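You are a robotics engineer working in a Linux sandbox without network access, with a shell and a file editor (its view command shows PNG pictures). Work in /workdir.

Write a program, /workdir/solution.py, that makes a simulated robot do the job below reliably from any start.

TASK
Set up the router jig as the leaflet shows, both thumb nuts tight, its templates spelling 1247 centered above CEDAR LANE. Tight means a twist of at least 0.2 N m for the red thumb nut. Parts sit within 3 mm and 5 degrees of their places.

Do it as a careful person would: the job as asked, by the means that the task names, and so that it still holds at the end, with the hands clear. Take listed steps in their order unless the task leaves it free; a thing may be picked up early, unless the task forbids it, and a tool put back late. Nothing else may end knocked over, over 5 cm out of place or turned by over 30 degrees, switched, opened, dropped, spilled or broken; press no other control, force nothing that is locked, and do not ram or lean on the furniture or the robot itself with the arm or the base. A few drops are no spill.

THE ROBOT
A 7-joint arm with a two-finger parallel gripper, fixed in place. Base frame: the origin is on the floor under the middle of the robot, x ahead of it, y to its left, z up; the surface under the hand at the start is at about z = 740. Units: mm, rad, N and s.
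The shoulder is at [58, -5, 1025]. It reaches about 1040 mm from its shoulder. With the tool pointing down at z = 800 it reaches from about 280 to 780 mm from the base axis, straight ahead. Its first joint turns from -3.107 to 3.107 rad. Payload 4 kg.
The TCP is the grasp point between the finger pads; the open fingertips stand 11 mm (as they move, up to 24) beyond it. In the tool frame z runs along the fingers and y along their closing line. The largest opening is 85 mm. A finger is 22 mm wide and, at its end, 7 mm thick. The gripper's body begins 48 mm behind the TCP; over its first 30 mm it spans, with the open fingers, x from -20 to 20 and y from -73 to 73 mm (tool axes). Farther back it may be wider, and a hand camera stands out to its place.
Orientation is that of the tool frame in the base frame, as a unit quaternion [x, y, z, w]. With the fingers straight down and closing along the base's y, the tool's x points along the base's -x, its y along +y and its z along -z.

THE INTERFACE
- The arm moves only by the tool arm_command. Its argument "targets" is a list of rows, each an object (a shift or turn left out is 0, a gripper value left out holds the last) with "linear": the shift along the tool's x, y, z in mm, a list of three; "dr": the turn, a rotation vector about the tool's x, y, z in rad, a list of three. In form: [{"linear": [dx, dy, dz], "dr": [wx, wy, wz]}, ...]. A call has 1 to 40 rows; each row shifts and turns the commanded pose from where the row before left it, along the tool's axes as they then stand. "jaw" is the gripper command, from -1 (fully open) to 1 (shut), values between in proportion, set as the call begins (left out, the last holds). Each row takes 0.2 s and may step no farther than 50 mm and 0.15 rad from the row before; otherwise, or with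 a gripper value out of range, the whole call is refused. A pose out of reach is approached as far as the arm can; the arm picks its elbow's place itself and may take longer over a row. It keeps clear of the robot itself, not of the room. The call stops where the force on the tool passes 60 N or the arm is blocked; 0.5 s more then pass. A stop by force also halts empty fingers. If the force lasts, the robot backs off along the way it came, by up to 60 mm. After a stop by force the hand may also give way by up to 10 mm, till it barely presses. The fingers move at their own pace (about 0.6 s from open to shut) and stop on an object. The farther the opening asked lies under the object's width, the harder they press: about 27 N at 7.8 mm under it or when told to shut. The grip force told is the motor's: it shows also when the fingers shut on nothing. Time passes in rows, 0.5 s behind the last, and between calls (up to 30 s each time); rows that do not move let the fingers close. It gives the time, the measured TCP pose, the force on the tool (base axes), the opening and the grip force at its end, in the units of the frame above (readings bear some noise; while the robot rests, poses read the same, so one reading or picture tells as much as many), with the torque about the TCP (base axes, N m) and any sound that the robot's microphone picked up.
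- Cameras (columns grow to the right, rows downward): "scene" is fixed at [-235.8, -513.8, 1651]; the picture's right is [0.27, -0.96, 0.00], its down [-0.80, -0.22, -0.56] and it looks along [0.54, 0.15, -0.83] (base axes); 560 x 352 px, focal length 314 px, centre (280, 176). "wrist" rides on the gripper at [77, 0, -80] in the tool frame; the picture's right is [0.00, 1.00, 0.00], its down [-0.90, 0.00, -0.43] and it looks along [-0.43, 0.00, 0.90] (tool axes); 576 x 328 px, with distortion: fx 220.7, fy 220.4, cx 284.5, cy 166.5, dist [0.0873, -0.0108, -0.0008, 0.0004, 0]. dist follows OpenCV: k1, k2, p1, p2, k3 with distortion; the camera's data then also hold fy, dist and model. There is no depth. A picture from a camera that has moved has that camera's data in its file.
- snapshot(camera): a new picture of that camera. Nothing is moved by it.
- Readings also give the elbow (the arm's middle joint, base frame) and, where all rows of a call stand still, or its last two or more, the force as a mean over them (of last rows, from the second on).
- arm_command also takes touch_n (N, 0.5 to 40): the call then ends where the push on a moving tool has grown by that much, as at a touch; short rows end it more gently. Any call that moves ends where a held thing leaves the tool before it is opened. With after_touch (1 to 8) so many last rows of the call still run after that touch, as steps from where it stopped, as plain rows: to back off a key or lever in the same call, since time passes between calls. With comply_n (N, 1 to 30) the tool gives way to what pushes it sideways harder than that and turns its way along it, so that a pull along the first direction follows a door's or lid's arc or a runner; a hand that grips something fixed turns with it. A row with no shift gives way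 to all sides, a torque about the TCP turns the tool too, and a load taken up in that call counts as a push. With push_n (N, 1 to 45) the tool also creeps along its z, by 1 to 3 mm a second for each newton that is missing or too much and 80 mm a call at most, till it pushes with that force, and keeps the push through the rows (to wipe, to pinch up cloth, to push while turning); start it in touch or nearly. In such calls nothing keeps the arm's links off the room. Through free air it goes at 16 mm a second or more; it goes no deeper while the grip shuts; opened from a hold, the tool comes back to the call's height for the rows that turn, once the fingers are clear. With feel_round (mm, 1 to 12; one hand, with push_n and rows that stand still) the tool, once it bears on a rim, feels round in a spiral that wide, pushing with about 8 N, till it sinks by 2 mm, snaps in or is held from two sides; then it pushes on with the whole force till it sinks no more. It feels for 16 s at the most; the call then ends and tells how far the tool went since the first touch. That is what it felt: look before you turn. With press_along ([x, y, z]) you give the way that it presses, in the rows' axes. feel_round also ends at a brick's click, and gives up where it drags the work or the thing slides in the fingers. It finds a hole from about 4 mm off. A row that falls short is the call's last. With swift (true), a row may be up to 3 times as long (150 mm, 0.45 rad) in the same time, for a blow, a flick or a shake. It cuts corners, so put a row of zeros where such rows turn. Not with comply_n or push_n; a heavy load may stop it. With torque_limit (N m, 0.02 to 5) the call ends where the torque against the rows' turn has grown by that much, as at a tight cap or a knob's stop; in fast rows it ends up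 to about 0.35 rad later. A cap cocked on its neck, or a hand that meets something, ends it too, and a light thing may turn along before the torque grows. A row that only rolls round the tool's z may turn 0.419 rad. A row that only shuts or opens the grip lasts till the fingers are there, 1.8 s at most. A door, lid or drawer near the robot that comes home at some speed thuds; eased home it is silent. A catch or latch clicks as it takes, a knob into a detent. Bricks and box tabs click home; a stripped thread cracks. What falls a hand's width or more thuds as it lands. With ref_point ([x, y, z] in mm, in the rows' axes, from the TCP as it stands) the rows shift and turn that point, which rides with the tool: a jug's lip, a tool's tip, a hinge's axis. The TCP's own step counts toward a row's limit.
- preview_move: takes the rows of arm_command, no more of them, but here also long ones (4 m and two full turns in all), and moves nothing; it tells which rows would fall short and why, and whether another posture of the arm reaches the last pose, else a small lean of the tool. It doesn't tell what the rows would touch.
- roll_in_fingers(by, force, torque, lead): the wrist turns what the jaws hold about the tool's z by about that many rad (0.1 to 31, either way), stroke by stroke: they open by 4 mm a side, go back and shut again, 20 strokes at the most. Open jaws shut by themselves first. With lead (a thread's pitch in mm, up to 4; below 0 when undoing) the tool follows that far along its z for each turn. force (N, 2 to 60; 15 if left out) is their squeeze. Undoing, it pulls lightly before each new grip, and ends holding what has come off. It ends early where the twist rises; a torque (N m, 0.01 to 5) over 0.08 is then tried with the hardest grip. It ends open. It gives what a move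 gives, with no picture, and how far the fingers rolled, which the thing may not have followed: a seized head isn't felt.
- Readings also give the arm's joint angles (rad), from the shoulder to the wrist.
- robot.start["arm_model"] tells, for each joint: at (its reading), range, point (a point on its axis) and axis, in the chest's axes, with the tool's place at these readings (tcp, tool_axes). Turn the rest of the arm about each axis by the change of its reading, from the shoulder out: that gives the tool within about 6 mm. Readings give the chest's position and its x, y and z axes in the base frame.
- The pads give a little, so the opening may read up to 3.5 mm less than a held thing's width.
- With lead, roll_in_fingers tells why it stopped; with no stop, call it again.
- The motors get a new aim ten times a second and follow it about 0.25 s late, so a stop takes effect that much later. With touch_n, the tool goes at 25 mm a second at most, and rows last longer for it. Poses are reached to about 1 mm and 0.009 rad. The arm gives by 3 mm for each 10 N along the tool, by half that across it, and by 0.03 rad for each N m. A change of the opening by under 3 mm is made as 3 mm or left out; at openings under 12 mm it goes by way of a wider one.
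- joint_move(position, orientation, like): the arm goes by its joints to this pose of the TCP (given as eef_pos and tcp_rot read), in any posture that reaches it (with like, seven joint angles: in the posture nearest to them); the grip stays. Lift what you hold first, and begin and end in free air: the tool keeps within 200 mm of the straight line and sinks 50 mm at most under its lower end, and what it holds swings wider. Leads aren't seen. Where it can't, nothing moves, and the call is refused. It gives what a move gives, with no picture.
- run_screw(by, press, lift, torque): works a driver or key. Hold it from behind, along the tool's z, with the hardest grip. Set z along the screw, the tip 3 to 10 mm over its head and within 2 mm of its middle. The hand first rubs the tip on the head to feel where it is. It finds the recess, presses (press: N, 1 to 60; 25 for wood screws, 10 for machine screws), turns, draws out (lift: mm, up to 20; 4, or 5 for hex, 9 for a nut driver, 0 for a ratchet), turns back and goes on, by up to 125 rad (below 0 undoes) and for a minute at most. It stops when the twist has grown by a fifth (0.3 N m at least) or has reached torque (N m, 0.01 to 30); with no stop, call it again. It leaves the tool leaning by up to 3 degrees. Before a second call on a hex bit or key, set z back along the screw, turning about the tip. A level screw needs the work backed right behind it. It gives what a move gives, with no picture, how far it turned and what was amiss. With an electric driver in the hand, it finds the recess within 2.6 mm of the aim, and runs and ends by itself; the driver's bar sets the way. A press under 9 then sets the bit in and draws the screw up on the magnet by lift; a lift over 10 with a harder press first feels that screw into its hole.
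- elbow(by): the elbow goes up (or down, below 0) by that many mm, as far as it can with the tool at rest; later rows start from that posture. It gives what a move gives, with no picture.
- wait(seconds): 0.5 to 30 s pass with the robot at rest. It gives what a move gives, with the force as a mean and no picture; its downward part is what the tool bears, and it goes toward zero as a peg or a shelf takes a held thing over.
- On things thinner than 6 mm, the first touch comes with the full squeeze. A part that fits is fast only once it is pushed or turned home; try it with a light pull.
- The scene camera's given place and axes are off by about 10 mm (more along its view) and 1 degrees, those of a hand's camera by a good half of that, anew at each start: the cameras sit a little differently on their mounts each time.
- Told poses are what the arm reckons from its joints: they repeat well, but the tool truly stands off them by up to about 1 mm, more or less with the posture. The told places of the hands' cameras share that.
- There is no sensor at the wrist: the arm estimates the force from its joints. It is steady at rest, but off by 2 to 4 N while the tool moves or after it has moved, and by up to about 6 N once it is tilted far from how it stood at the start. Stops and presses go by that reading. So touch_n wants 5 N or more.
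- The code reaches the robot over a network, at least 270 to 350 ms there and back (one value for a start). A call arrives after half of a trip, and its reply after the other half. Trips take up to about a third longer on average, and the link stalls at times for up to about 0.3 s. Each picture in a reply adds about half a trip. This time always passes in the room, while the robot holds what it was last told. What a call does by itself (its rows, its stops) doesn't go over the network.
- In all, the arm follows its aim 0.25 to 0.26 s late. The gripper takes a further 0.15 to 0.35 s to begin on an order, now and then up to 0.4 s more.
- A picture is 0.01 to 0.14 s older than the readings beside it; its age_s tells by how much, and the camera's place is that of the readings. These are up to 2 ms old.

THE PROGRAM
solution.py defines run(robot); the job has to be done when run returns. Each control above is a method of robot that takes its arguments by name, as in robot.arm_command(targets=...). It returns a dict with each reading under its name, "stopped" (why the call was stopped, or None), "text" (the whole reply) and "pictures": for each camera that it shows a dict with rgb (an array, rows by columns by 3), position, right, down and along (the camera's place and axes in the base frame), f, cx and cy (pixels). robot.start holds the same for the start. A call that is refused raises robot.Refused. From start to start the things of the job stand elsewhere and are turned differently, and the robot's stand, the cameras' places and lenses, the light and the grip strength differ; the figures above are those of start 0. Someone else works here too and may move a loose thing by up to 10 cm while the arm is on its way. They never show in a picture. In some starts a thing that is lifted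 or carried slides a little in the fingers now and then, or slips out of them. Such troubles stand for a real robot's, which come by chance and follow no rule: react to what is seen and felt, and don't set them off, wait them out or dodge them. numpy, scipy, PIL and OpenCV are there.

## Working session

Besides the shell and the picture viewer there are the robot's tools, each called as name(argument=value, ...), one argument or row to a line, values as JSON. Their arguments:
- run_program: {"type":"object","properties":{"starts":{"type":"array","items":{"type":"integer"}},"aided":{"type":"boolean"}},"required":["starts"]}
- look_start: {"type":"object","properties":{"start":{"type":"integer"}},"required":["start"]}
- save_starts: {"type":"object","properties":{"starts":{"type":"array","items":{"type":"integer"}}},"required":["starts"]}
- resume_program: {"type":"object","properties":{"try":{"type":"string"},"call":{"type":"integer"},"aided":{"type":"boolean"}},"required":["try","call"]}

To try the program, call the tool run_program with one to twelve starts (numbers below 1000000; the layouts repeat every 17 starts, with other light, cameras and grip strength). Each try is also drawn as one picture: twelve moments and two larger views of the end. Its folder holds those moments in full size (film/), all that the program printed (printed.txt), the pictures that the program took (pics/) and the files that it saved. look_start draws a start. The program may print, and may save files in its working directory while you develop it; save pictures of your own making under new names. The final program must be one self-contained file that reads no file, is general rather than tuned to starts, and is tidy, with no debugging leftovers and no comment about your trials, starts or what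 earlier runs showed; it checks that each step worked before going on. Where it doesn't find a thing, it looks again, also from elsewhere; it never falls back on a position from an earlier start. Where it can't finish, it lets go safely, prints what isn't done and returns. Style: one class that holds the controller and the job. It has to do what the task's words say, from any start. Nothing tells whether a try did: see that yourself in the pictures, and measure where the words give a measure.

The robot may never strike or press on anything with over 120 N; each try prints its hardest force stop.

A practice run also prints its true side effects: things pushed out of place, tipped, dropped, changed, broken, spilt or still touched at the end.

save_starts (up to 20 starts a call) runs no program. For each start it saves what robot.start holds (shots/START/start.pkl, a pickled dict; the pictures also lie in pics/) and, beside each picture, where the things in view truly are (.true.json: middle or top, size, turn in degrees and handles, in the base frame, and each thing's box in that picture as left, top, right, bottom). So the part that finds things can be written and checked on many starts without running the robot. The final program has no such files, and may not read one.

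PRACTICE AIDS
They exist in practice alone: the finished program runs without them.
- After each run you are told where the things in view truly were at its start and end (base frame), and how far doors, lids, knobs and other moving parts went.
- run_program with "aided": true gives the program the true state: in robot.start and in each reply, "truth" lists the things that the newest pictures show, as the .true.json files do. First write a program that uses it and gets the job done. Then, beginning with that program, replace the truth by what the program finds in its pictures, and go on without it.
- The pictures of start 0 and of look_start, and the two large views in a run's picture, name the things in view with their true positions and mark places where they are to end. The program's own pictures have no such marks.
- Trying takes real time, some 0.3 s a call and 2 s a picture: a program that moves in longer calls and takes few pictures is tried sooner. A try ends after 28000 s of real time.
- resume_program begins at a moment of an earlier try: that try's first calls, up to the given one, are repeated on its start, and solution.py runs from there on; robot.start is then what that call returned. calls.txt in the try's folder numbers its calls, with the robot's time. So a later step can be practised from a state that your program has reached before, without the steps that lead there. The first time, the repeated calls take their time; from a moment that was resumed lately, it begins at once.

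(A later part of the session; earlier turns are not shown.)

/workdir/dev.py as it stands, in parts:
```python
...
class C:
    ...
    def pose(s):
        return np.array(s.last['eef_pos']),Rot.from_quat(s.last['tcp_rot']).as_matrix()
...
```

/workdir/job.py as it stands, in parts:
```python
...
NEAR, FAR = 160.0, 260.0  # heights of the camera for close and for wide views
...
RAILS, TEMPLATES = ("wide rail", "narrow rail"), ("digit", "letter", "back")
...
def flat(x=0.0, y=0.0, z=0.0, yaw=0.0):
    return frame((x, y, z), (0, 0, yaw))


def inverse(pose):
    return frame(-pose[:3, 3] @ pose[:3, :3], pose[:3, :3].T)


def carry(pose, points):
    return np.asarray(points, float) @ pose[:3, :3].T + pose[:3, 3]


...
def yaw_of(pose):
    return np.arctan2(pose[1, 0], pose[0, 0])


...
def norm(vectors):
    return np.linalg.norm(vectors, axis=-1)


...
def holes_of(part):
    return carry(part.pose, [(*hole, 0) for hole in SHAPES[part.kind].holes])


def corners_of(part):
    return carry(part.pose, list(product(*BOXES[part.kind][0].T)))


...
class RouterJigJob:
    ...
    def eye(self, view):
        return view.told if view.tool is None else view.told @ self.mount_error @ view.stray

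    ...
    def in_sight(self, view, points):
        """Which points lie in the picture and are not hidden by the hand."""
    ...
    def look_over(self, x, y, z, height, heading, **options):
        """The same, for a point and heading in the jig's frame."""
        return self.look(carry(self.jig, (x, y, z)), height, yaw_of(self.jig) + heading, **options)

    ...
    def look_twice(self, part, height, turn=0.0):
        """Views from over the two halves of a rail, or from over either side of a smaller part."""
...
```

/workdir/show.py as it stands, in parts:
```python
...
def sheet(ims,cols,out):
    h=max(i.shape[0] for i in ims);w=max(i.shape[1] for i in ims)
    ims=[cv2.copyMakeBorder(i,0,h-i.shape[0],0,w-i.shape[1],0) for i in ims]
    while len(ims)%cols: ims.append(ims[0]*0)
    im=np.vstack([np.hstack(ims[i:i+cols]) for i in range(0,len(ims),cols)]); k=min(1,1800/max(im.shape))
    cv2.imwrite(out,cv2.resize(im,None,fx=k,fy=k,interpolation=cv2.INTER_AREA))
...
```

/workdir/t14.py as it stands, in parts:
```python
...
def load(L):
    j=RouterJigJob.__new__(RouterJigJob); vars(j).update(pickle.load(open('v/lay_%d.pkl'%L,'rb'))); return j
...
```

run_program(
  starts=[446,447,448,449,450,451,452,453,454,455,456,457],
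)

```text
start 446: the program ran to its end; ended at 1736 s after 654 calls; force stops 0; side effects: none; picture: runs/050_start446/film.png
truly, at the start (base frame, mm): router jig bed middle [483.0, 78.0, 775.0], turned -90.0 degrees; narrow pin rail middle [258.0, 64.0, 764.0], turned -91.0 degrees; wide pin rail middle [309.0, 64.0, 764.0], turned -91.0 degrees; narrow pin rail middle [360.0, 63.0, 764.0], turned -91.0 degrees; clamp bar middle [550.0, 499.0, 753.0], turned 172.0 degrees; clamp bar middle [546.0, -277.0, 753.0], turned -180.0 degrees; number one template middle [390.0, 433.0, 753.0], turned -90.0 degrees; number two template middle [358.0, -208.0, 753.0], turned 171.0 degrees; number four template middle [308.0, 373.0, 753.0], turned -90.0 degrees; number seven template middle [390.0, -337.0, 753.0], turned -90.0 degrees; letter c template middle [287.0, -258.0, 753.0], turned -116.0 degrees; letter e template middle [260.0, 490.0, 753.0], turned -75.0 degrees; letter d template middle [471.0, -286.0, 753.0], turned -74.0 degrees; letter a template middle [520.0, 342.0, 753.0], turned -100.0 degrees; letter r template middle [462.0, -210.0, 753.0], turned 33.0 degrees; letter l template middle [308.0, 433.0, 753.0], turned -90.0 degrees
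truly, at the end (base frame, mm): router jig bed middle [483.0, 78.0, 775.0], turned -90.0 degrees; narrow pin rail middle [423.0, 77.0, 787.0], turned -90.0 degrees; wide pin rail middle [483.0, 78.0, 787.0], turned -90.0 degrees; narrow pin rail middle [542.0, 78.0, 787.0], turned -90.0 degrees; clamp bar middle [484.0, 283.0, 794.0], turned 90.0 degrees; clamp bar middle [483.0, -127.0, 794.0], turned -90.0 degrees; number one template middle [521.0, 132.0, 794.0], turned -90.0 degrees; number two template middle [521.0, 96.0, 794.0], turned -90.0 degrees; number four template middle [520.0, 60.0, 794.0], turned -90.0 degrees; number seven template middle [521.0, 24.0, 794.0], turned -90.0 degrees; letter c template middle [444.0, 240.0, 794.0], turned -90.0 degrees; letter e template middle [444.0, 204.0, 794.0], turned -90.0 degrees; letter d template middle [444.0, 168.0, 794.0], turned -90.0 degrees; letter a template middle [444.0, -12.0, 794.0], turned -90.0 degrees; letter r template middle [444.0, 96.0, 794.0], turned -90.0 degrees; letter l template middle [444.0, 24.0, 794.0], turned -90.0 degrees
The thumb nut takes another try, as a move was stopped: stopped in row 5: the held thing left the tool; the commanded pose is now the measured one.
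The jig is set up: 1247 above CEDAR LANE, both nuts tight.

start 447: the program ran to its end; ended at 1808 s after 664 calls; force stops 0; side effects: none; picture: runs/050_start447/film.png
truly, at the start (base frame, mm): router jig bed middle [361.0, -393.0, 775.0], turned -135.0 degrees; narrow pin rail middle [194.0, -239.0, 764.0], turned -134.0 degrees; wide pin rail middle [231.0, -275.0, 764.0], turned -134.0 degrees; narrow pin rail middle [268.0, -311.0, 764.0], turned -134.0 degrees; clamp bar middle [657.0, -186.0, 753.0], turned 135.0 degrees; clamp bar middle [132.0, -753.0, 753.0], turned 44.0 degrees; number one template middle [547.0, -76.0, 753.0], turned -135.0 degrees; number two template middle [189.0, -653.0, 753.0], turned 7.0 degrees; number four template middle [446.0, -60.0, 753.0], turned -135.0 degrees; number seven template middle [27.0, -672.0, 753.0], turned -28.0 degrees; letter c template middle [-14.0, -520.0, 753.0], turned -135.0 degrees; letter e template middle [530.0, 43.0, 753.0], turned 93.0 degrees; letter d template middle [146.0, -594.0, 753.0], turned -135.0 degrees; letter a template middle [552.0, -174.0, 753.0], turned -74.0 degrees; letter r template middle [29.0, -477.0, 753.0], turned -135.0 degrees; letter l template middle [468.0, 0.0, 753.0], turned 42.0 degrees
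truly, at the end (base frame, mm): router jig bed middle [361.0, -392.0, 775.0], turned -135.0 degrees; narrow pin rail middle [319.0, -350.0, 787.0], turned -135.0 degrees; wide pin rail middle [361.0, -393.0, 787.0], turned -135.0 degrees; narrow pin rail middle [404.0, -434.0, 787.0], turned -135.0 degrees; clamp bar middle [507.0, -247.0, 794.0], turned 45.0 degrees; clamp bar middle [217.0, -537.0, 794.0], turned 45.0 degrees; number one template middle [427.0, -381.0, 794.0], turned -135.0 degrees; number two template middle [402.0, -407.0, 794.0], turned -135.0 degrees; number four template middle [376.0, -432.0, 794.0], turned -135.0 degrees; number seven template middle [350.0, -457.0, 794.0], turned -135.0 degrees; letter c template middle [449.0, -251.0, 794.0], turned -135.0 degrees; letter e template middle [423.0, -276.0, 794.0], turned -135.0 degrees; letter d template middle [398.0, -302.0, 794.0], turned -135.0 degrees; letter a template middle [270.0, -429.0, 794.0], turned -135.0 degrees; letter r template middle [347.0, -352.0, 794.0], turned -135.0 degrees; letter l template middle [296.0, -403.0, 794.0], turned -137.0 degrees
The letter C takes another try, as it is not seen under the hand.
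The letter C takes another try, as it is no longer where it was.
The jig is set up: 1247 above CEDAR LANE, both nuts tight.

start 448: the program ran to its end; ended at 1931 s after 698 calls; force stops 0; side effects: none; picture: runs/050_start448/film.png
truly, at the start (base frame, mm): router jig bed middle [413.0, -365.0, 775.0], turned -135.0 degrees; narrow pin rail middle [213.0, -198.0, 764.0], turned -136.0 degrees; wide pin rail middle [248.0, -234.0, 764.0], turned -136.0 degrees; narrow pin rail middle [284.0, -271.0, 764.0], turned -136.0 degrees; clamp bar middle [755.0, -112.0, 753.0], turned -74.0 degrees; clamp bar middle [190.0, -653.0, 753.0], turned 135.0 degrees; number one template middle [582.0, -40.0, 753.0], turned -135.0 degrees; number two template middle [122.0, -500.0, 753.0], turned -135.0 degrees; number four template middle [432.0, -32.0, 751.0], turned 40.0 degrees; number seven template middle [0.0, -561.0, 753.0], turned -126.0 degrees; letter c template middle [22.0, -484.0, 753.0], turned -135.0 degrees; letter e template middle [561.0, 107.0, 753.0], turned 131.0 degrees; letter d template middle [50.0, -620.0, 753.0], turned 148.0 degrees; letter a template middle [598.0, -142.0, 753.0], turned -135.0 degrees; letter r template middle [64.0, -442.0, 753.0], turned -135.0 degrees; letter l template middle [482.0, 18.0, 753.0], turned 175.0 degrees
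truly, at the end (base frame, mm): router jig bed middle [413.0, -365.0, 775.0], turned -135.0 degrees; narrow pin rail middle [371.0, -323.0, 787.0], turned -135.0 degrees; wide pin rail middle [413.0, -366.0, 787.0], turned -135.0 degrees; narrow pin rail middle [455.0, -408.0, 787.0], turned -135.0 degrees; clamp bar middle [269.0, -511.0, 794.0], turned -135.0 degrees; clamp bar middle [558.0, -220.0, 794.0], turned -135.0 degrees; number one template middle [478.0, -354.0, 794.0], turned -134.0 degrees; number two template middle [452.0, -380.0, 794.0], turned -135.0 degrees; number four template middle [428.0, -405.0, 794.0], turned -134.0 degrees; number seven template middle [402.0, -431.0, 794.0], turned -135.0 degrees; letter c template middle [500.0, -223.0, 794.0], turned -135.0 degrees; letter e template middle [474.0, -249.0, 794.0], turned -135.0 degrees; letter d template middle [449.0, -274.0, 794.0], turned -135.0 degrees; letter a template middle [323.0, -402.0, 794.0], turned -135.0 degrees; letter r template middle [399.0, -326.0, 794.0], turned -135.0 degrees; letter l template middle [348.0, -376.0, 794.0], turned -135.0 degrees
The digit 1 takes another try, as a move was stopped: stopped in row 1: the held thing left the tool; the commanded pose is now the measured one.
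The jig is set up: 1247 above CEDAR LANE, both nuts tight.

start 449: the program ran to its end; ended at 1670 s after 644 calls; force stops 0; side effects: none; picture: runs/050_start449/film.png
truly, at the start (base frame, mm): router jig bed middle [397.0, -428.0, 775.0], turned -135.0 degrees; narrow pin rail middle [235.0, -247.0, 764.0], turned -137.0 degrees; wide pin rail middle [269.0, -285.0, 764.0], turned -137.0 degrees; narrow pin rail middle [304.0, -323.0, 764.0], turned -137.0 degrees; clamp bar middle [731.0, -240.0, 752.0], turned -172.0 degrees; clamp bar middle [194.0, -713.0, 753.0], turned 139.0 degrees; number one template middle [592.0, -87.0, 753.0], turned -90.0 degrees; number two template middle [116.0, -565.0, 753.0], turned -131.0 degrees; number four template middle [482.0, -96.0, 753.0], turned -135.0 degrees; number seven template middle [40.0, -686.0, 753.0], turned 139.0 degrees; letter c template middle [15.0, -556.0, 753.0], turned -131.0 degrees; letter e template middle [612.0, 4.0, 751.0], turned 170.0 degrees; letter d template middle [179.0, -620.0, 753.0], turned -131.0 degrees; letter a template middle [598.0, -212.0, 753.0], turned -135.0 degrees; letter r template middle [55.0, -511.0, 753.0], turned -131.0 degrees; letter l template middle [524.0, -53.0, 753.0], turned -135.0 degrees
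truly, at the end (base frame, mm): router jig bed middle [397.0, -428.0, 775.0], turned -135.0 degrees; narrow pin rail middle [355.0, -386.0, 787.0], turned -135.0 degrees; wide pin rail middle [397.0, -428.0, 787.0], turned -135.0 degrees; narrow pin rail middle [439.0, -470.0, 787.0], turned -135.0 degrees; clamp bar middle [542.0, -283.0, 794.0], turned -135.0 degrees; clamp bar middle [252.0, -573.0, 794.0], turned -135.0 degrees; number one template middle [462.0, -417.0, 794.0], turned -135.0 degrees; number two template middle [437.0, -443.0, 794.0], turned -135.0 degrees; number four template middle [411.0, -468.0, 794.0], turned -135.0 degrees; number seven template middle [386.0, -493.0, 794.0], turned -135.0 degrees; letter c template middle [484.0, -286.0, 794.0], turned -135.0 degrees; letter e template middle [459.0, -312.0, 794.0], turned -136.0 degrees; letter d template middle [433.0, -337.0, 794.0], turned -135.0 degrees; letter a template middle [306.0, -464.0, 794.0], turned -135.0 degrees; letter r template middle [382.0, -388.0, 794.0], turned -135.0 degrees; letter l template middle [332.0, -439.0, 794.0], turned -135.0 degrees
The jig is set up: 1247 above CEDAR LANE, both nuts tight.

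start 450: the program ran to its end; ended at 1719 s after 636 calls; force stops 0; side effects: none; picture: runs/050_start450/film.png
truly, at the start (base frame, mm): router jig bed middle [432.0, -322.0, 775.0], turned -135.0 degrees; narrow pin rail middle [259.0, -172.0, 764.0], turned -136.0 degrees; wide pin rail middle [295.0, -209.0, 764.0], turned -136.0 degrees; narrow pin rail middle [330.0, -246.0, 764.0], turned -136.0 degrees; clamp bar middle [785.0, -89.0, 753.0], turned -55.0 degrees; clamp bar middle [240.0, -632.0, 753.0], turned 136.0 degrees; number one template middle [617.0, -5.0, 753.0], turned -135.0 degrees; number two template middle [170.0, -480.0, 753.0], turned -134.0 degrees; number four template middle [501.0, 14.0, 753.0], turned 123.0 degrees; number seven template middle [86.0, -566.0, 753.0], turned -134.0 degrees; letter c template middle [69.0, -466.0, 753.0], turned -134.0 degrees; letter e template middle [590.0, 166.0, 750.0], turned -158.0 degrees; letter d template middle [214.0, -581.0, 753.0], turned -59.0 degrees; letter a template middle [634.0, -106.0, 753.0], turned -135.0 degrees; letter r template middle [72.0, -386.0, 751.0], turned -37.0 degrees; letter l template middle [574.0, 79.0, 753.0], turned -170.0 degrees
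truly, at the end (base frame, mm): router jig bed middle [432.0, -322.0, 775.0], turned -135.0 degrees; narrow pin rail middle [390.0, -279.0, 787.0], turned -135.0 degrees; wide pin rail middle [432.0, -321.0, 787.0], turned -135.0 degrees; narrow pin rail middle [474.0, -364.0, 787.0], turned -135.0 degrees; clamp bar middle [577.0, -178.0, 794.0], turned -135.0 degrees; clamp bar middle [288.0, -467.0, 794.0], turned -135.0 degrees; number one template middle [497.0, -311.0, 794.0], turned -135.0 degrees; number two template middle [472.0, -336.0, 794.0], turned -135.0 degrees; number four template middle [447.0, -361.0, 794.0], turned -135.0 degrees; number seven template middle [421.0, -387.0, 794.0], turned -135.0 degrees; letter c template middle [520.0, -180.0, 794.0], turned -135.0 degrees; letter e template middle [494.0, -206.0, 794.0], turned -135.0 degrees; letter d template middle [469.0, -231.0, 794.0], turned -135.0 degrees; letter a template middle [443.0, -257.0, 794.0], turned -135.0 degrees; letter r template middle [418.0, -282.0, 794.0], turned -135.0 degrees; letter l template middle [367.0, -333.0, 794.0], turned -135.0 degrees
The jig is set up: 1247 above CEDAR LANE, both nuts tight.

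start 451: the program ran to its end; ended at 1925 s after 726 calls; force stops 0; side effects: none; picture: runs/050_start451/film.png
truly, at the start (base frame, mm): router jig bed middle [326.0, -428.0, 775.0], turned -135.0 degrees; narrow pin rail middle [140.0, -270.0, 764.0], turned -134.0 degrees; wide pin rail middle [177.0, -305.0, 764.0], turned -134.0 degrees; narrow pin rail middle [214.0, -340.0, 764.0], turned -134.0 degrees; clamp bar middle [622.0, -221.0, 753.0], turned 135.0 degrees; clamp bar middle [174.0, -720.0, 752.0], turned 95.0 degrees; number one template middle [511.0, -111.0, 753.0], turned -135.0 degrees; number two template middle [52.0, -571.0, 753.0], turned -135.0 degrees; number four template middle [411.0, -95.0, 753.0], turned -135.0 degrees; number seven template middle [-33.0, -655.0, 753.0], turned -135.0 degrees; letter c template middle [-49.0, -555.0, 753.0], turned -135.0 degrees; letter e template middle [496.0, -11.0, 753.0], turned -135.0 degrees; letter d template middle [72.0, -788.0, 753.0], turned 41.0 degrees; letter a template middle [528.0, -212.0, 753.0], turned -135.0 degrees; letter r template middle [-30.0, -497.0, 753.0], turned 37.0 degrees; letter l template middle [417.0, -10.0, 751.0], turned -116.0 degrees
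truly, at the end (base frame, mm): router jig bed middle [326.0, -428.0, 775.0], turned -135.0 degrees; narrow pin rail middle [284.0, -385.0, 787.0], turned -135.0 degrees; wide pin rail middle [326.0, -428.0, 787.0], turned -135.0 degrees; narrow pin rail middle [367.0, -470.0, 787.0], turned -135.0 degrees; clamp bar middle [472.0, -283.0, 794.0], turned 45.0 degrees; clamp bar middle [182.0, -573.0, 794.0], turned -135.0 degrees; number one template middle [391.0, -416.0, 794.0], turned -135.0 degrees; number two template middle [366.0, -442.0, 794.0], turned -135.0 degrees; number four template middle [340.0, -467.0, 794.0], turned -135.0 degrees; number seven template middle [314.0, -493.0, 794.0], turned -135.0 degrees; letter c template middle [413.0, -286.0, 794.0], turned -135.0 degrees; letter e template middle [388.0, -312.0, 794.0], turned -135.0 degrees; letter d template middle [362.0, -337.0, 794.0], turned -135.0 degrees; letter a template middle [235.0, -464.0, 794.0], turned -135.0 degrees; letter r template middle [312.0, -388.0, 794.0], turned -135.0 degrees; letter l template middle [261.0, -439.0, 794.0], turned -135.0 degrees
The jig is set up: 1247 above CEDAR LANE, both nuts tight.

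start 452: the program ran to its end; ended at 1770 s after 653 calls; force stops 0; side effects: none; picture: runs/050_start452/film.png
truly, at the start (base frame, mm): router jig bed middle [432.0, -393.0, 775.0], turned -135.0 degrees; narrow pin rail middle [279.0, -218.0, 764.0], turned -137.0 degrees; wide pin rail middle [314.0, -256.0, 764.0], turned -137.0 degrees; narrow pin rail middle [348.0, -293.0, 764.0], turned -137.0 degrees; clamp bar middle [774.0, -191.0, 752.0], turned -100.0 degrees; clamp bar middle [260.0, -693.0, 753.0], turned 156.0 degrees; number one template middle [617.0, -76.0, 753.0], turned -135.0 degrees; number two template middle [174.0, -539.0, 753.0], turned 126.0 degrees; number four template middle [473.0, -23.0, 750.0], turned 160.0 degrees; number seven template middle [73.0, -620.0, 753.0], turned -135.0 degrees; letter c template middle [57.0, -520.0, 753.0], turned -135.0 degrees; letter e template middle [613.0, 73.0, 751.0], turned 124.0 degrees; letter d template middle [216.0, -594.0, 753.0], turned -135.0 degrees; letter a template middle [634.0, -177.0, 753.0], turned -135.0 degrees; letter r template middle [100.0, -477.0, 753.0], turned -135.0 degrees; letter l template middle [559.0, -18.0, 753.0], turned -135.0 degrees
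truly, at the end (base frame, mm): router jig bed middle [432.0, -393.0, 775.0], turned -135.0 degrees; narrow pin rail middle [390.0, -350.0, 787.0], turned -135.0 degrees; wide pin rail middle [432.0, -393.0, 787.0], turned -135.0 degrees; narrow pin rail middle [474.0, -434.0, 787.0], turned -135.0 degrees; clamp bar middle [577.0, -247.0, 794.0], turned -135.0 degrees; clamp bar middle [288.0, -538.0, 794.0], turned -135.0 degrees; number one template middle [496.0, -381.0, 794.0], turned -135.0 degrees; number two template middle [471.0, -406.0, 794.0], turned -135.0 degrees; number four template middle [446.0, -432.0, 794.0], turned -135.0 degrees; number seven template middle [421.0, -457.0, 794.0], turned -135.0 degrees; letter c template middle [520.0, -251.0, 794.0], turned -135.0 degrees; letter e template middle [494.0, -276.0, 794.0], turned -135.0 degrees; letter d template middle [468.0, -302.0, 794.0], turned -135.0 degrees; letter a template middle [341.0, -429.0, 794.0], turned -135.0 degrees; letter r template middle [418.0, -352.0, 794.0], turned -135.0 degrees; letter l template middle [367.0, -403.0, 794.0], turned -135.0 degrees
The jig is set up: 1247 above CEDAR LANE, both nuts tight.

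start 453: the program ran to its end; ended at 1834 s after 667 calls; force stops 0; side effects: none; picture: runs/050_start453/film.png
truly, at the start (base frame, mm): router jig bed middle [483.0, 78.0, 775.0], turned -90.0 degrees; narrow pin rail middle [248.0, 78.0, 764.0], turned -90.0 degrees; wide pin rail middle [299.0, 78.0, 764.0], turned -90.0 degrees; narrow pin rail middle [350.0, 78.0, 764.0], turned -90.0 degrees; clamp bar middle [578.0, 414.0, 751.0], turned -7.0 degrees; clamp bar middle [554.0, -282.0, 753.0], turned -179.0 degrees; number one template middle [390.0, 433.0, 753.0], turned -90.0 degrees; number two template middle [352.0, -218.0, 753.0], turned 167.0 degrees; number four template middle [281.0, 369.0, 753.0], turned 55.0 degrees; number seven template middle [398.0, -344.0, 753.0], turned -89.0 degrees; letter c template middle [316.0, -285.0, 753.0], turned -89.0 degrees; letter e template middle [274.0, 527.0, 753.0], turned -163.0 degrees; letter d template middle [480.0, -223.0, 753.0], turned -89.0 degrees; letter a template middle [518.0, 523.0, 753.0], turned 177.0 degrees; letter r template middle [285.0, -222.0, 753.0], turned 176.0 degrees; letter l template middle [308.0, 433.0, 753.0], turned -90.0 degrees
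truly, at the end (base frame, mm): router jig bed middle [483.0, 79.0, 775.0], turned -90.0 degrees; narrow pin rail middle [423.0, 79.0, 787.0], turned -90.0 degrees; wide pin rail middle [483.0, 79.0, 787.0], turned -90.0 degrees; narrow pin rail middle [543.0, 79.0, 787.0], turned -90.0 degrees; clamp bar middle [483.0, -126.0, 794.0], turned -90.0 degrees; clamp bar middle [483.0, 284.0, 794.0], turned -90.0 degrees; number one template middle [521.0, 133.0, 794.0], turned -90.0 degrees; number two template middle [522.0, 97.0, 794.0], turned -90.0 degrees; number four template middle [522.0, 61.0, 794.0], turned -90.0 degrees; number seven template middle [522.0, 25.0, 794.0], turned -90.0 degrees; letter c template middle [445.0, 241.0, 794.0], turned -90.0 degrees; letter e template middle [445.0, 205.0, 794.0], turned -90.0 degrees; letter d template middle [445.0, 169.0, 794.0], turned -90.0 degrees; letter a template middle [445.0, 132.0, 794.0], turned -90.0 degrees; letter r template middle [445.0, 97.0, 794.0], turned -90.0 degrees; letter l template middle [445.0, 25.0, 794.0], turned -90.0 degrees
The jig is set up: 1247 above CEDAR LANE, both nuts tight.

start 454: the program ran to its end; ended at 1910 s after 687 calls; force stops 0; side effects: none; picture: runs/050_start454/film.png
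truly, at the start (base frame, mm): router jig bed middle [483.0, -22.0, 775.0], turned -90.0 degrees; narrow pin rail middle [258.0, -36.0, 764.0], turned -90.0 degrees; wide pin rail middle [308.0, -36.0, 764.0], turned -90.0 degrees; narrow pin rail middle [360.0, -36.0, 764.0], turned -90.0 degrees; clamp bar middle [560.0, 357.0, 753.0], turned -159.0 degrees; clamp bar middle [546.0, -377.0, 753.0], turned -180.0 degrees; number one template middle [390.0, 333.0, 753.0], turned -90.0 degrees; number two template middle [390.0, -317.0, 753.0], turned -90.0 degrees; number four template middle [304.0, 249.0, 753.0], turned -144.0 degrees; number seven template middle [390.0, -437.0, 753.0], turned -90.0 degrees; letter c template middle [308.0, -377.0, 753.0], turned -90.0 degrees; letter e template middle [308.0, 393.0, 753.0], turned -90.0 degrees; letter d template middle [473.0, -317.0, 753.0], turned -90.0 degrees; letter a template middle [473.0, 273.0, 753.0], turned -90.0 degrees; letter r template middle [291.0, -322.0, 753.0], turned 111.0 degrees; letter l template middle [308.0, 333.0, 753.0], turned -90.0 degrees
truly, at the end (base frame, mm): router jig bed middle [483.0, -22.0, 775.0], turned -90.0 degrees; narrow pin rail middle [423.0, -21.0, 787.0], turned -90.0 degrees; wide pin rail middle [484.0, -22.0, 787.0], turned -90.0 degrees; narrow pin rail middle [543.0, -21.0, 787.0], turned -90.0 degrees; clamp bar middle [482.0, 183.0, 794.0], turned 90.0 degrees; clamp bar middle [484.0, -227.0, 794.0], turned -90.0 degrees; number one template middle [522.0, 32.0, 794.0], turned -89.0 degrees; number two template middle [522.0, -3.0, 794.0], turned -90.0 degrees; number four template middle [522.0, -40.0, 794.0], turned -90.0 degrees; number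 seven template middle [521.0, -75.0, 794.0], turned -90.0 degrees; letter c template middle [445.0, 140.0, 794.0], turned -90.0 degrees; letter e template middle [445.0, 105.0, 794.0], turned -90.0 degrees; letter d template middle [445.0, 69.0, 794.0], turned -90.0 degrees; letter a template middle [445.0, -111.0, 794.0], turned -90.0 degrees; letter r template middle [445.0, -3.0, 794.0], turned -90.0 degrees; letter l template middle [445.0, -75.0, 794.0], turned -90.0 degrees
The letter N takes another try, as it is not seen in the fingers.
The jig is set up: 1247 above CEDAR LANE, both nuts tight.

start 455: the program ran to its end; ended at 789 s after 300 calls; force stops 0; side effects: none; picture: runs/050_start455/film.png
truly, at the start (base frame, mm): router jig bed middle [432.0, -322.0, 775.0], turned -135.0 degrees; narrow pin rail middle [261.0, -168.0, 764.0], turned -133.0 degrees; wide pin rail middle [298.0, -203.0, 764.0], turned -133.0 degrees; narrow pin rail middle [335.0, -238.0, 764.0], turned -133.0 degrees; clamp bar middle [799.0, -35.0, 752.0], turned 109.0 degrees; clamp bar middle [225.0, -617.0, 753.0], turned 135.0 degrees; number one template middle [617.0, -5.0, 753.0], turned -135.0 degrees; number two template middle [158.0, -465.0, 753.0], turned -135.0 degrees; number four template middle [499.0, 0.0, 753.0], turned -83.0 degrees; number seven template middle [78.0, -558.0, 753.0], turned 101.0 degrees; letter c template middle [98.0, -431.0, 753.0], turned -54.0 degrees; letter e template middle [602.0, 95.0, 753.0], turned -135.0 degrees; letter d template middle [179.0, -554.0, 753.0], turned 141.0 degrees; letter a template middle [652.0, -151.0, 753.0], turned -60.0 degrees; letter r template middle [64.0, -362.0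, 750.0], turned -25.0 degrees; letter l template middle [559.0, 53.0, 753.0], turned -135.0 degrees
truly, at the end (base frame, mm): router jig bed middle [432.0, -322.0, 775.0], turned -135.0 degrees; narrow pin rail middle [390.0, -279.0, 787.0], turned -135.0 degrees; wide pin rail middle [432.0, -322.0, 787.0], turned -135.0 degrees; narrow pin rail middle [474.0, -365.0, 787.0], turned -135.0 degrees; clamp bar middle [869.0, -106.0, 745.0], turned 112.0 degrees; clamp bar middle [578.0, -177.0, 794.0], turned -135.0 degrees; number one template middle [617.0, -5.0, 753.0], turned -135.0 degrees; number two template middle [158.0, -465.0, 753.0], turned -135.0 degrees; number four template middle [499.0, 0.0, 753.0], turned -83.0 degrees; number seven template middle [78.0, -558.0, 753.0], turned 101.0 degrees; letter c template middle [98.0, -431.0, 753.0], turned -54.0 degrees; letter e template middle [602.0, 95.0, 753.0], turned -135.0 degrees; letter d template middle [179.0, -554.0, 753.0], turned 141.0 degrees; letter a template middle [652.0, -151.0, 753.0], turned -60.0 degrees; letter r template middle [64.0, -362.0, 750.0], turned -25.0 degrees; letter l template middle [559.0, 53.0, 753.0], turned -135.0 degrees
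The clamp bar takes another try, as it is not seen under the hand.
The clamp bar takes another try, as it is no longer where it was.
Stopped, as it is nowhere to be seen. Not done: clamp bar, thumb nut, thumb nut, digit 1, digit 2, digit 4, digit 7, letter C, letter E, letter D, letter A, letter R, letter L, letter A, letter N, letter E.

start 456: the program ran to its end; ended at 1719 s after 640 calls; force stops 0; side effects: none; picture: runs/050_start456/film.png
truly, at the start (base frame, mm): router jig bed middle [467.0, -357.0, 775.0], turned -135.0 degrees; narrow pin rail middle [312.0, -179.0, 764.0], turned -134.0 degrees; wide pin rail middle [349.0, -215.0, 764.0], turned -134.0 degrees; narrow pin rail middle [385.0, -250.0, 764.0], turned -134.0 degrees; clamp bar middle [763.0, -151.0, 753.0], turned 135.0 degrees; clamp bar middle [222.0, -713.0, 753.0], turned -67.0 degrees; number one template middle [653.0, -40.0, 753.0], turned -135.0 degrees; number two template middle [193.0, -500.0, 753.0], turned -135.0 degrees; number four template middle [552.0, -25.0, 753.0], turned -135.0 degrees; number seven template middle [108.0, -585.0, 753.0], turned -135.0 degrees; letter c template middle [93.0, -484.0, 753.0], turned -135.0 degrees; letter e template middle [625.0, 86.0, 753.0], turned -129.0 degrees; letter d template middle [233.0, -564.0, 753.0], turned 89.0 degrees; letter a template middle [669.0, -142.0, 753.0], turned -135.0 degrees; letter r template middle [135.0, -442.0, 753.0], turned -135.0 degrees; letter l template middle [595.0, 18.0, 753.0], turned -135.0 degrees
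truly, at the end (base frame, mm): router jig bed middle [466.0, -356.0, 775.0], turned -135.0 degrees; narrow pin rail middle [424.0, -314.0, 787.0], turned -135.0 degrees; wide pin rail middle [466.0, -356.0, 787.0], turned -135.0 degrees; narrow pin rail middle [508.0, -399.0, 787.0], turned -135.0 degrees; clamp bar middle [612.0, -213.0, 794.0], turned 45.0 degrees; clamp bar middle [321.0, -501.0, 794.0], turned -135.0 degrees; number one template middle [531.0, -346.0, 794.0], turned -135.0 degrees; number two template middle [505.0, -371.0, 794.0], turned -135.0 degrees; number four template middle [480.0, -397.0, 794.0], turned -135.0 degrees; number seven template middle [454.0, -422.0, 794.0], turned -136.0 degrees; letter c template middle [554.0, -215.0, 794.0], turned -135.0 degrees; letter e template middle [529.0, -240.0, 794.0], turned -135.0 degrees; letter d template middle [503.0, -266.0, 794.0], turned -135.0 degrees; letter a template middle [375.0, -392.0, 794.0], turned -135.0 degrees; letter r template middle [451.0, -316.0, 794.0], turned -135.0 degrees; letter l template middle [400.0, -367.0, 794.0], turned -135.0 degrees
The jig is set up: 1247 above CEDAR LANE, both nuts tight.

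start 457: the program ran to its end; ended at 1892 s after 697 calls; force stops 0; side effects: none; picture: runs/050_start457/film.png
truly, at the start (base frame, mm): router jig bed middle [467.0, -357.0, 775.0], turned -135.0 degrees; narrow pin rail middle [289.0, -204.0, 764.0], turned -133.0 degrees; wide pin rail middle [326.0, -239.0, 764.0], turned -133.0 degrees; narrow pin rail middle [363.0, -274.0, 764.0], turned -133.0 degrees; clamp bar middle [852.0, -101.0, 753.0], turned 149.0 degrees; clamp bar middle [238.0, -711.0, 753.0], turned -64.0 degrees; number one template middle [668.0, -38.0, 753.0], turned -133.0 degrees; number two template middle [311.0, -616.0, 753.0], turned -79.0 degrees; number four template middle [541.0, -6.0, 753.0], turned 166.0 degrees; number seven template middle [101.0, -587.0, 753.0], turned -134.0 degrees; letter c template middle [83.0, -487.0, 753.0], turned -134.0 degrees; letter e template middle [611.0, 108.0, 750.0], turned 56.0 degrees; letter d template middle [203.0, -603.0, 753.0], turned -24.0 degrees; letter a template middle [677.0, -152.0, 753.0], turned -54.0 degrees; letter r template middle [124.0, -444.0, 753.0], turned -134.0 degrees; letter l template middle [608.0, 18.0, 753.0], turned -133.0 degrees
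truly, at the end (base frame, mm): router jig bed middle [467.0, -357.0, 775.0], turned -135.0 degrees; narrow pin rail middle [425.0, -315.0, 787.0], turned -135.0 degrees; wide pin rail middle [467.0, -357.0, 787.0], turned -135.0 degrees; narrow pin rail middle [510.0, -400.0, 787.0], turned -135.0 degrees; clamp bar middle [613.0, -213.0, 794.0], turned 45.0 degrees; clamp bar middle [322.0, -502.0, 794.0], turned -135.0 degrees; number one template middle [533.0, -346.0, 794.0], turned -135.0 degrees; number two template middle [507.0, -372.0, 794.0], turned -135.0 degrees; number four template middle [482.0, -396.0, 794.0], turned -135.0 degrees; number seven template middle [456.0, -422.0, 794.0], turned -135.0 degrees; letter c template middle [554.0, -216.0, 794.0], turned -135.0 degrees; letter e template middle [529.0, -241.0, 794.0], turned -135.0 degrees; letter d template middle [504.0, -266.0, 794.0], turned -135.0 degrees; letter a template middle [376.0, -394.0, 794.0], turned -135.0 degrees; letter r template middle [453.0, -318.0, 794.0], turned -135.0 degrees; letter l template middle [402.0, -368.0, 794.0], turned -135.0 degrees
The digit 1 takes another try, as it is no longer where it was.
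The jig is set up: 1247 above CEDAR LANE, both nuts tight.
```

```bash
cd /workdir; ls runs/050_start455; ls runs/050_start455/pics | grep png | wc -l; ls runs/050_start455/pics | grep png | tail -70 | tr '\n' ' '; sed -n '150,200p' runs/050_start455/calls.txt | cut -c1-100
```

```text
calls.txt
film
film.png
pics
printed.txt
solution.py
114
187_wrist.png 189_wrist.png 192_wrist.png 194_wrist.png 196_wrist.png 200_wrist.png 205_wrist.png 207_wrist.png 211_wrist.png 213_wrist.png 216_wrist.png 218_wrist.png 220_wrist.png 222_wrist.png 224_wrist.png 226_wrist.png 228_wrist.png 231_wrist.png 233_wrist.png 235_wrist.png 237_wrist.png 239_wrist.png 241_wrist.png 243_wrist.png 246_wrist.png 248_wrist.png 250_wrist.png 252_wrist.png 254_wrist.png 256_wrist.png 259_wrist.png 261_wrist.png 263_wrist.png 265_wrist.png 267_wrist.png 269_wrist.png 272_wrist.png 274_wrist.png 276_wrist.png 279_wrist.png 281_wrist.png 283_wrist.png 285_wrist.png 288_wrist.png 290_wrist.png 292_wrist.png 294_wrist.png 296_wrist.png 298_wrist.png 300_wrist.png 302_wrist.png 304_wrist.png 307_wrist.png 309_wrist.png 311_wrist.png 313_wrist.png 315_wrist.png 317_wrist.png 319_wrist.png 321_wrist.png 323_wrist.png 326_wrist.png 328_wrist.png 330_wrist.png 332_wrist.png 334_wrist.png 336_wrist.png 338_wrist.png 341_wrist.png 343_wrist.png 150 403.2 s arm_command
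151 406.3 s arm_command
152 407.7 s arm_command
153 409.4 s arm_command
154 411.2 s arm_command
155 411.5 s snapshot
156 413.1 s arm_command
157 413.5 s snapshot
158 420.3 s joint_move
159 420.6 s snapshot
160 424.1 s arm_command
161 424.5 s snapshot
162 426.1 s arm_command
163 426.4 s snapshot
164 429.4 s arm_command
165 440.1 s joint_move
166 441.8 s arm_command
167 442.2 s snapshot
168 444.4 s arm_command
169 447.6 s joint_move
170 449.0 s arm_command
171 449.4 s snapshot
172 451.0 s arm_command
173 451.4 s snapshot
174 453.3 s arm_command
175 464.1 s joint_move
176 465.5 s arm_command
177 465.9 s snapshot
178 467.6 s arm_command
179 467.9 s snapshot
180 469.4 s arm_command
181 469.8 s snapshot
182 471.4 s arm_command
183 471.8 s snapshot
184 473.5 s arm_command
185 473.9 s snapshot
186 475.5 s arm_command
187 475.9 s snapshot
188 482.0 s joint_move
189 482.4 s snapshot
190 484.0 s arm_command
191 484.4 s snapshot
192 489.4 s joint_move
193 489.8 s snapshot
194 498.1 s joint_move
195 498.4 s snapshot
196 501.2 s arm_command
197 501.5 s snapshot
198 504.4 s arm_command
199 504.7 s snapshot
200 508.5 s joint_move
```

View /workdir/runs/050_start455/film.png

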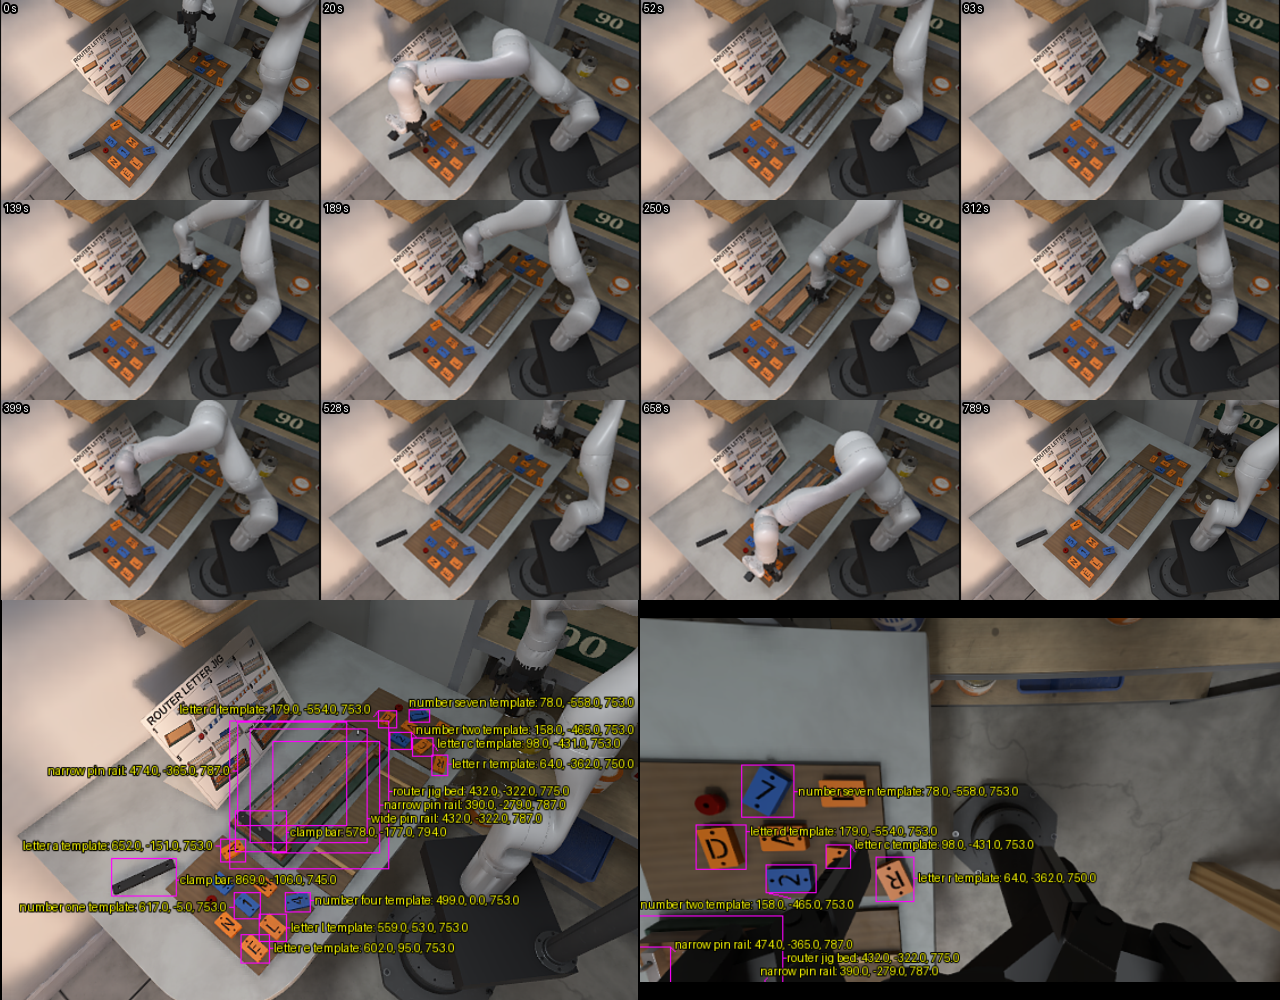

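```bash
cd /workdir; ls runs/050_start455/pics | grep png | head -48 | tr '\n' ' '; cat runs/050_start455/pics/187_wrist.json; python3 - <<'E'
from show import *
import glob
fs=sorted(glob.glob('runs/050_start455/pics/*_wrist.png'))
ims=[]
for f in fs:
    n=int(f.split('/')[-1][:3])
    if 186<n<222:
        im=cv2.imread(f); im=(255*(im/255)**0.75).astype(np.uint8); cv2.putText(im,str(n),(5,22),0,0.7,(0,255,255),2); ims.append(im)
sheet(ims[:12],3,'v/a.png')
E
```

```text
000_scene.png 000_wrist.png 001_scene.png 004_wrist.png 007_wrist.png 009_wrist.png 011_wrist.png 015_wrist.png 019_wrist.png 022_wrist.png 024_wrist.png 027_wrist.png 029_wrist.png 032_wrist.png 036_wrist.png 039_wrist.png 042_wrist.png 045_wrist.png 047_wrist.png 053_wrist.png 055_wrist.png 060_wrist.png 066_wrist.png 071_wrist.png 078_wrist.png 085_wrist.png 093_wrist.png 096_wrist.png 098_wrist.png 103_wrist.png 107_wrist.png 114_wrist.png 124_wrist.png 127_wrist.png 131_wrist.png 137_wrist.png 141_wrist.png 148_wrist.png 160_wrist.png 162_wrist.png 167_wrist.png 169_wrist.png 172_wrist.png 181_wrist.png 187_wrist.png 189_wrist.png 192_wrist.png 194_wrist.png {"position": [573.6, -226.2, 945.4], "right": [-0.708, -0.7062, -0.0019], "down": [-0.6859, 0.687, 0.2398], "along": [-0.1681, 0.1712, -0.9708], "f": 220.7, "cx": 284.5, "cy": 166.5, "fy": 220.4, "dist": [0.0873, -0.0108, -0.0008, 0.0004, 0], "model": "radial", "age_s": 0.034}
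```

View /workdir/v/a.png

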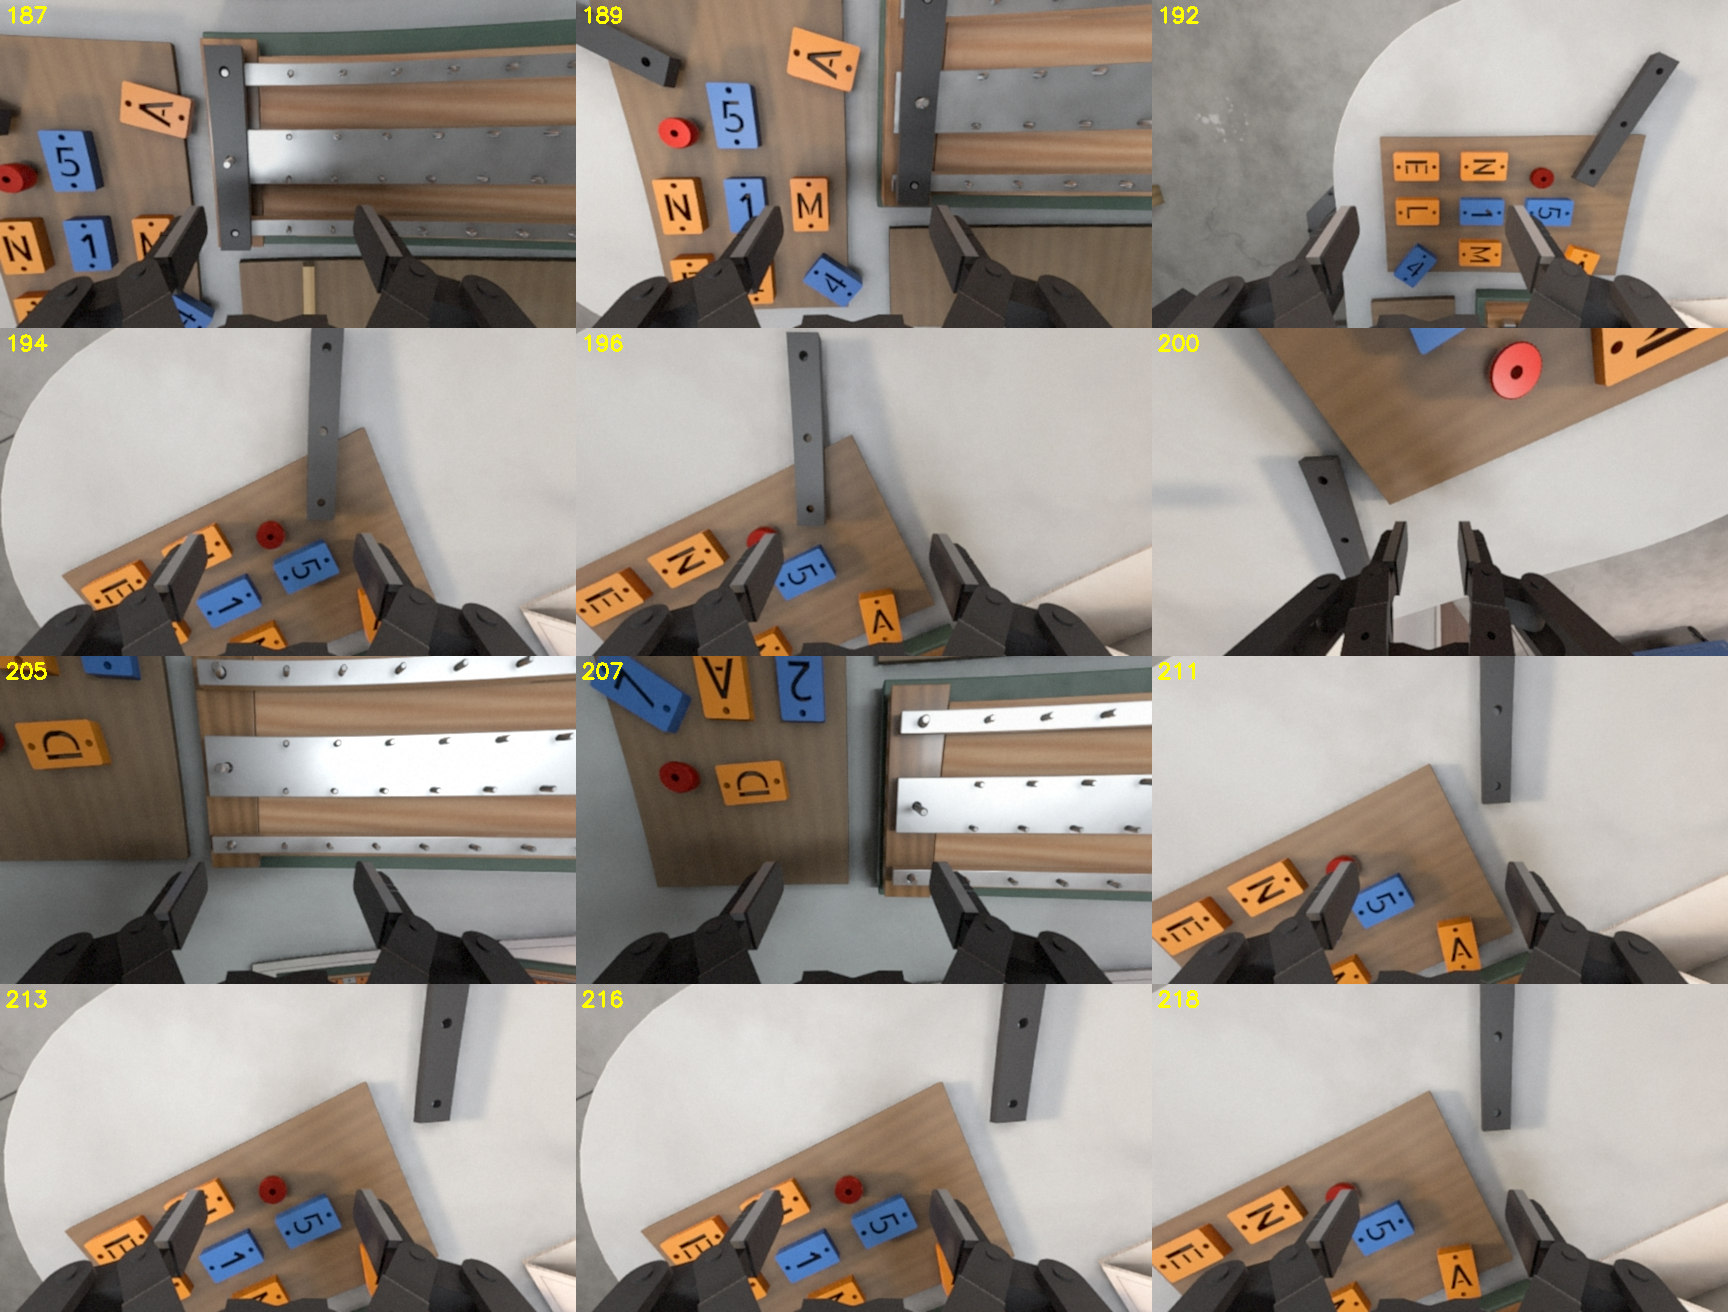

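```bash
cd /workdir; cat t14.py | head -30; ls v/lay_*; cat t63.py | head -20
```

```text
from harness import *
import sys
def load(L):
    j=RouterJigJob.__new__(RouterJigJob); vars(j).update(pickle.load(open('v/lay_%d.pkl'%L,'rb'))); return j
if __name__=='__main__':
  for L in (9,10):
    j=load(L)
    for p in j.loose:
        if 'rail' in p.kind: print(L,p.kind,rpy(inverse(j.jig)@p.pose))
  for L in (0,6,16):
    j=load(L); print(L,' '.join('%s(%.0f,%.0f,%.0f,t%.0f)'%(p.sign or p.kind[:2],*(inverse(j.jig)@p.pose)[:3,3],np.degrees(tilt_of(p.pose))) for p in j.loose))
v/lay_0.pkl
v/lay_1.pkl
v/lay_10.pkl
v/lay_11.pkl
v/lay_12.pkl
v/lay_13.pkl
v/lay_14.pkl
v/lay_15.pkl
v/lay_16.pkl
v/lay_2.pkl
v/lay_3.pkl
v/lay_4.pkl
v/lay_5.pkl
v/lay_6.pkl
v/lay_7.pkl
v/lay_8.pkl
v/lay_9.pkl
from harness import *
import sys,re
j,V=offline('043_start324',55); j.held=None
part=Record(kind='wide rail',sign=None,pose=j.jig@frame((-2.3,-104.5,-14.1),(np.radians(60.1),0,0)))
j.loose=[p for p in j.loose if not (p.kind=='narrow rail' and abs((inverse(j.jig)@p.pose)[1,3]+125)<10)]+[Record(kind='narrow rail',sign=None,pose=j.jig@flat(-5,-127,-12))]
for k in range(12):
    t=time.time(); way=j.plan(part,j.jig@flat(0,0,11)); tool=part.pose@way.hold; tj=inverse(j.jig)@tool
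    pts=carry(tool,hand_points(way.opening)); g=inverse(way.hold)
    print('  cost %.1f w %.0f z %s tips %s room %.1f play %.1f  %.1fs'%(way.cost,way.width,tj[:3,2],carry(tj,(0,0,24)),j.room(pts,j.loose+j.placed),distance_from(part,pts),time.time()-t))
    j.blocked.append(tool)
```

```bash
cd /workdir; cat > t68.py <<'E'
from t14 import *
import collections
LENS=(220.7,220.4,284.5,166.5); DIST=[0.0873,-0.0108,-0.0008,0.0004,0]; IM=np.zeros((328,576,3),np.float32)
def prep(L):
    j=load(L); j.held=None; j.placed=[]; j.blocked=[]; j.calibrated=True; j.troubles=(Failed,)
    def travel(goal,opening=None): j.aim=goal
    j.travel=travel
    j.snapshot=lambda:Record(image=IM,lens=LENS,dist=DIST,told=j.aim@j.mount,tool=j.aim,opening=85,stray=np.eye(4))
    return j
def whole(j,v,p):
    h=holes_of(p); e=j.eye(v)[:3,3]; pts=np.vstack([h+d for d in ((7,7,0),(-7,7,0),(7,-7,0),(-7,-7,0))])
    return j.in_sight(v,pts).all() and norm(h-e).max()<1.7*(e[2]-h[0,2])
def moves(j,rng,n):
    for p in j.loose:
        if p.kind in RAILS or p.sign in('M','5'): continue
        for _ in range(n*(3 if p.kind=='clamp bar' else 1)):
            a=rng.uniform(0,7); d=rng.uniform(60,100); q=Record(kind=p.kind,sign=p.sign,pose=flat(p.pose[0,3]+d*np.cos(a),p.pose[1,3]+d*np.sin(a),p.pose[2,3],yaw_of(p.pose)))
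            c=carry(inverse(j.jig),corners_of(q)); x,y=np.abs(c[:,0]),c[:,1]
            if x.min()>240 and x.max()<600 and y.min()>-280: yield p,q
if __name__=='__main__':
  T=collections.Counter(); bad=[]
  for L in range(17):
    j=prep(L); rng=np.random.default_rng(L); S=[]
    for x,y,z,h,hd in [(x, y + shift, -20, height, heading) for shift, height, heading in ((0, FAR, np.pi / 2), (-40, 200, 0)) for y in (-150,30,-280) for x in np.linspace(-480, 480, 9)]:
        with suppress(Failed): S.append(j.look_over(x,y,z,h,hd))
    for p,q in moves(j,rng,2):
        k=p.kind[:2].replace('di','le'); T[k,'n']+=1
        try: a=any(whole(j,v,q) for v in j.look_twice(p,FAR))
        except Failed: a=False
        b=a or any(whole(j,v,q) for v in S)
        try: c=any(whole(j,v,q) for v in j.look_twice(q,NEAR))
        except Failed: c=False
        T[k,'around']+=not a; T[k,'search']+=not b; T[k,'locate']+=not c
        if not(b and c): bad.append('L%d %s (%.0f,%.0f) r%.0f %d%d'%(L,k,*(inverse(j.jig)@q.pose)[:2,3],norm(q.pose[:2,3]),b,c))
  for k in('cl','th','le'): print(k,{m:T[k,m] for m in('n','around','search','locate')})
  print(len(bad),'; '.join(bad[:30]))
E
time python3 t68.py
```

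```text
cl {'n': 141, 'around': 14, 'search': 0, 'locate': 8}
th {'n': 65, 'around': 0, 'search': 0, 'locate': 0}
le {'n': 360, 'around': 0, 'search': 0, 'locate': 1}
9 L4 cl (-463,129) r817 10; L4 cl (-501,94) r817 10; L5 cl (460,140) r827 10; L6 cl (-494,131) r861 10; L6 cl (-446,153) r850 10; L6 cl (-482,95) r825 10; L6 cl (-454,135) r840 10; L6 le (-534,-211) r660 10; L14 cl (500,19) r735 10
real	0m15.258s
user	0m14.708s
sys	0m0.123s
```

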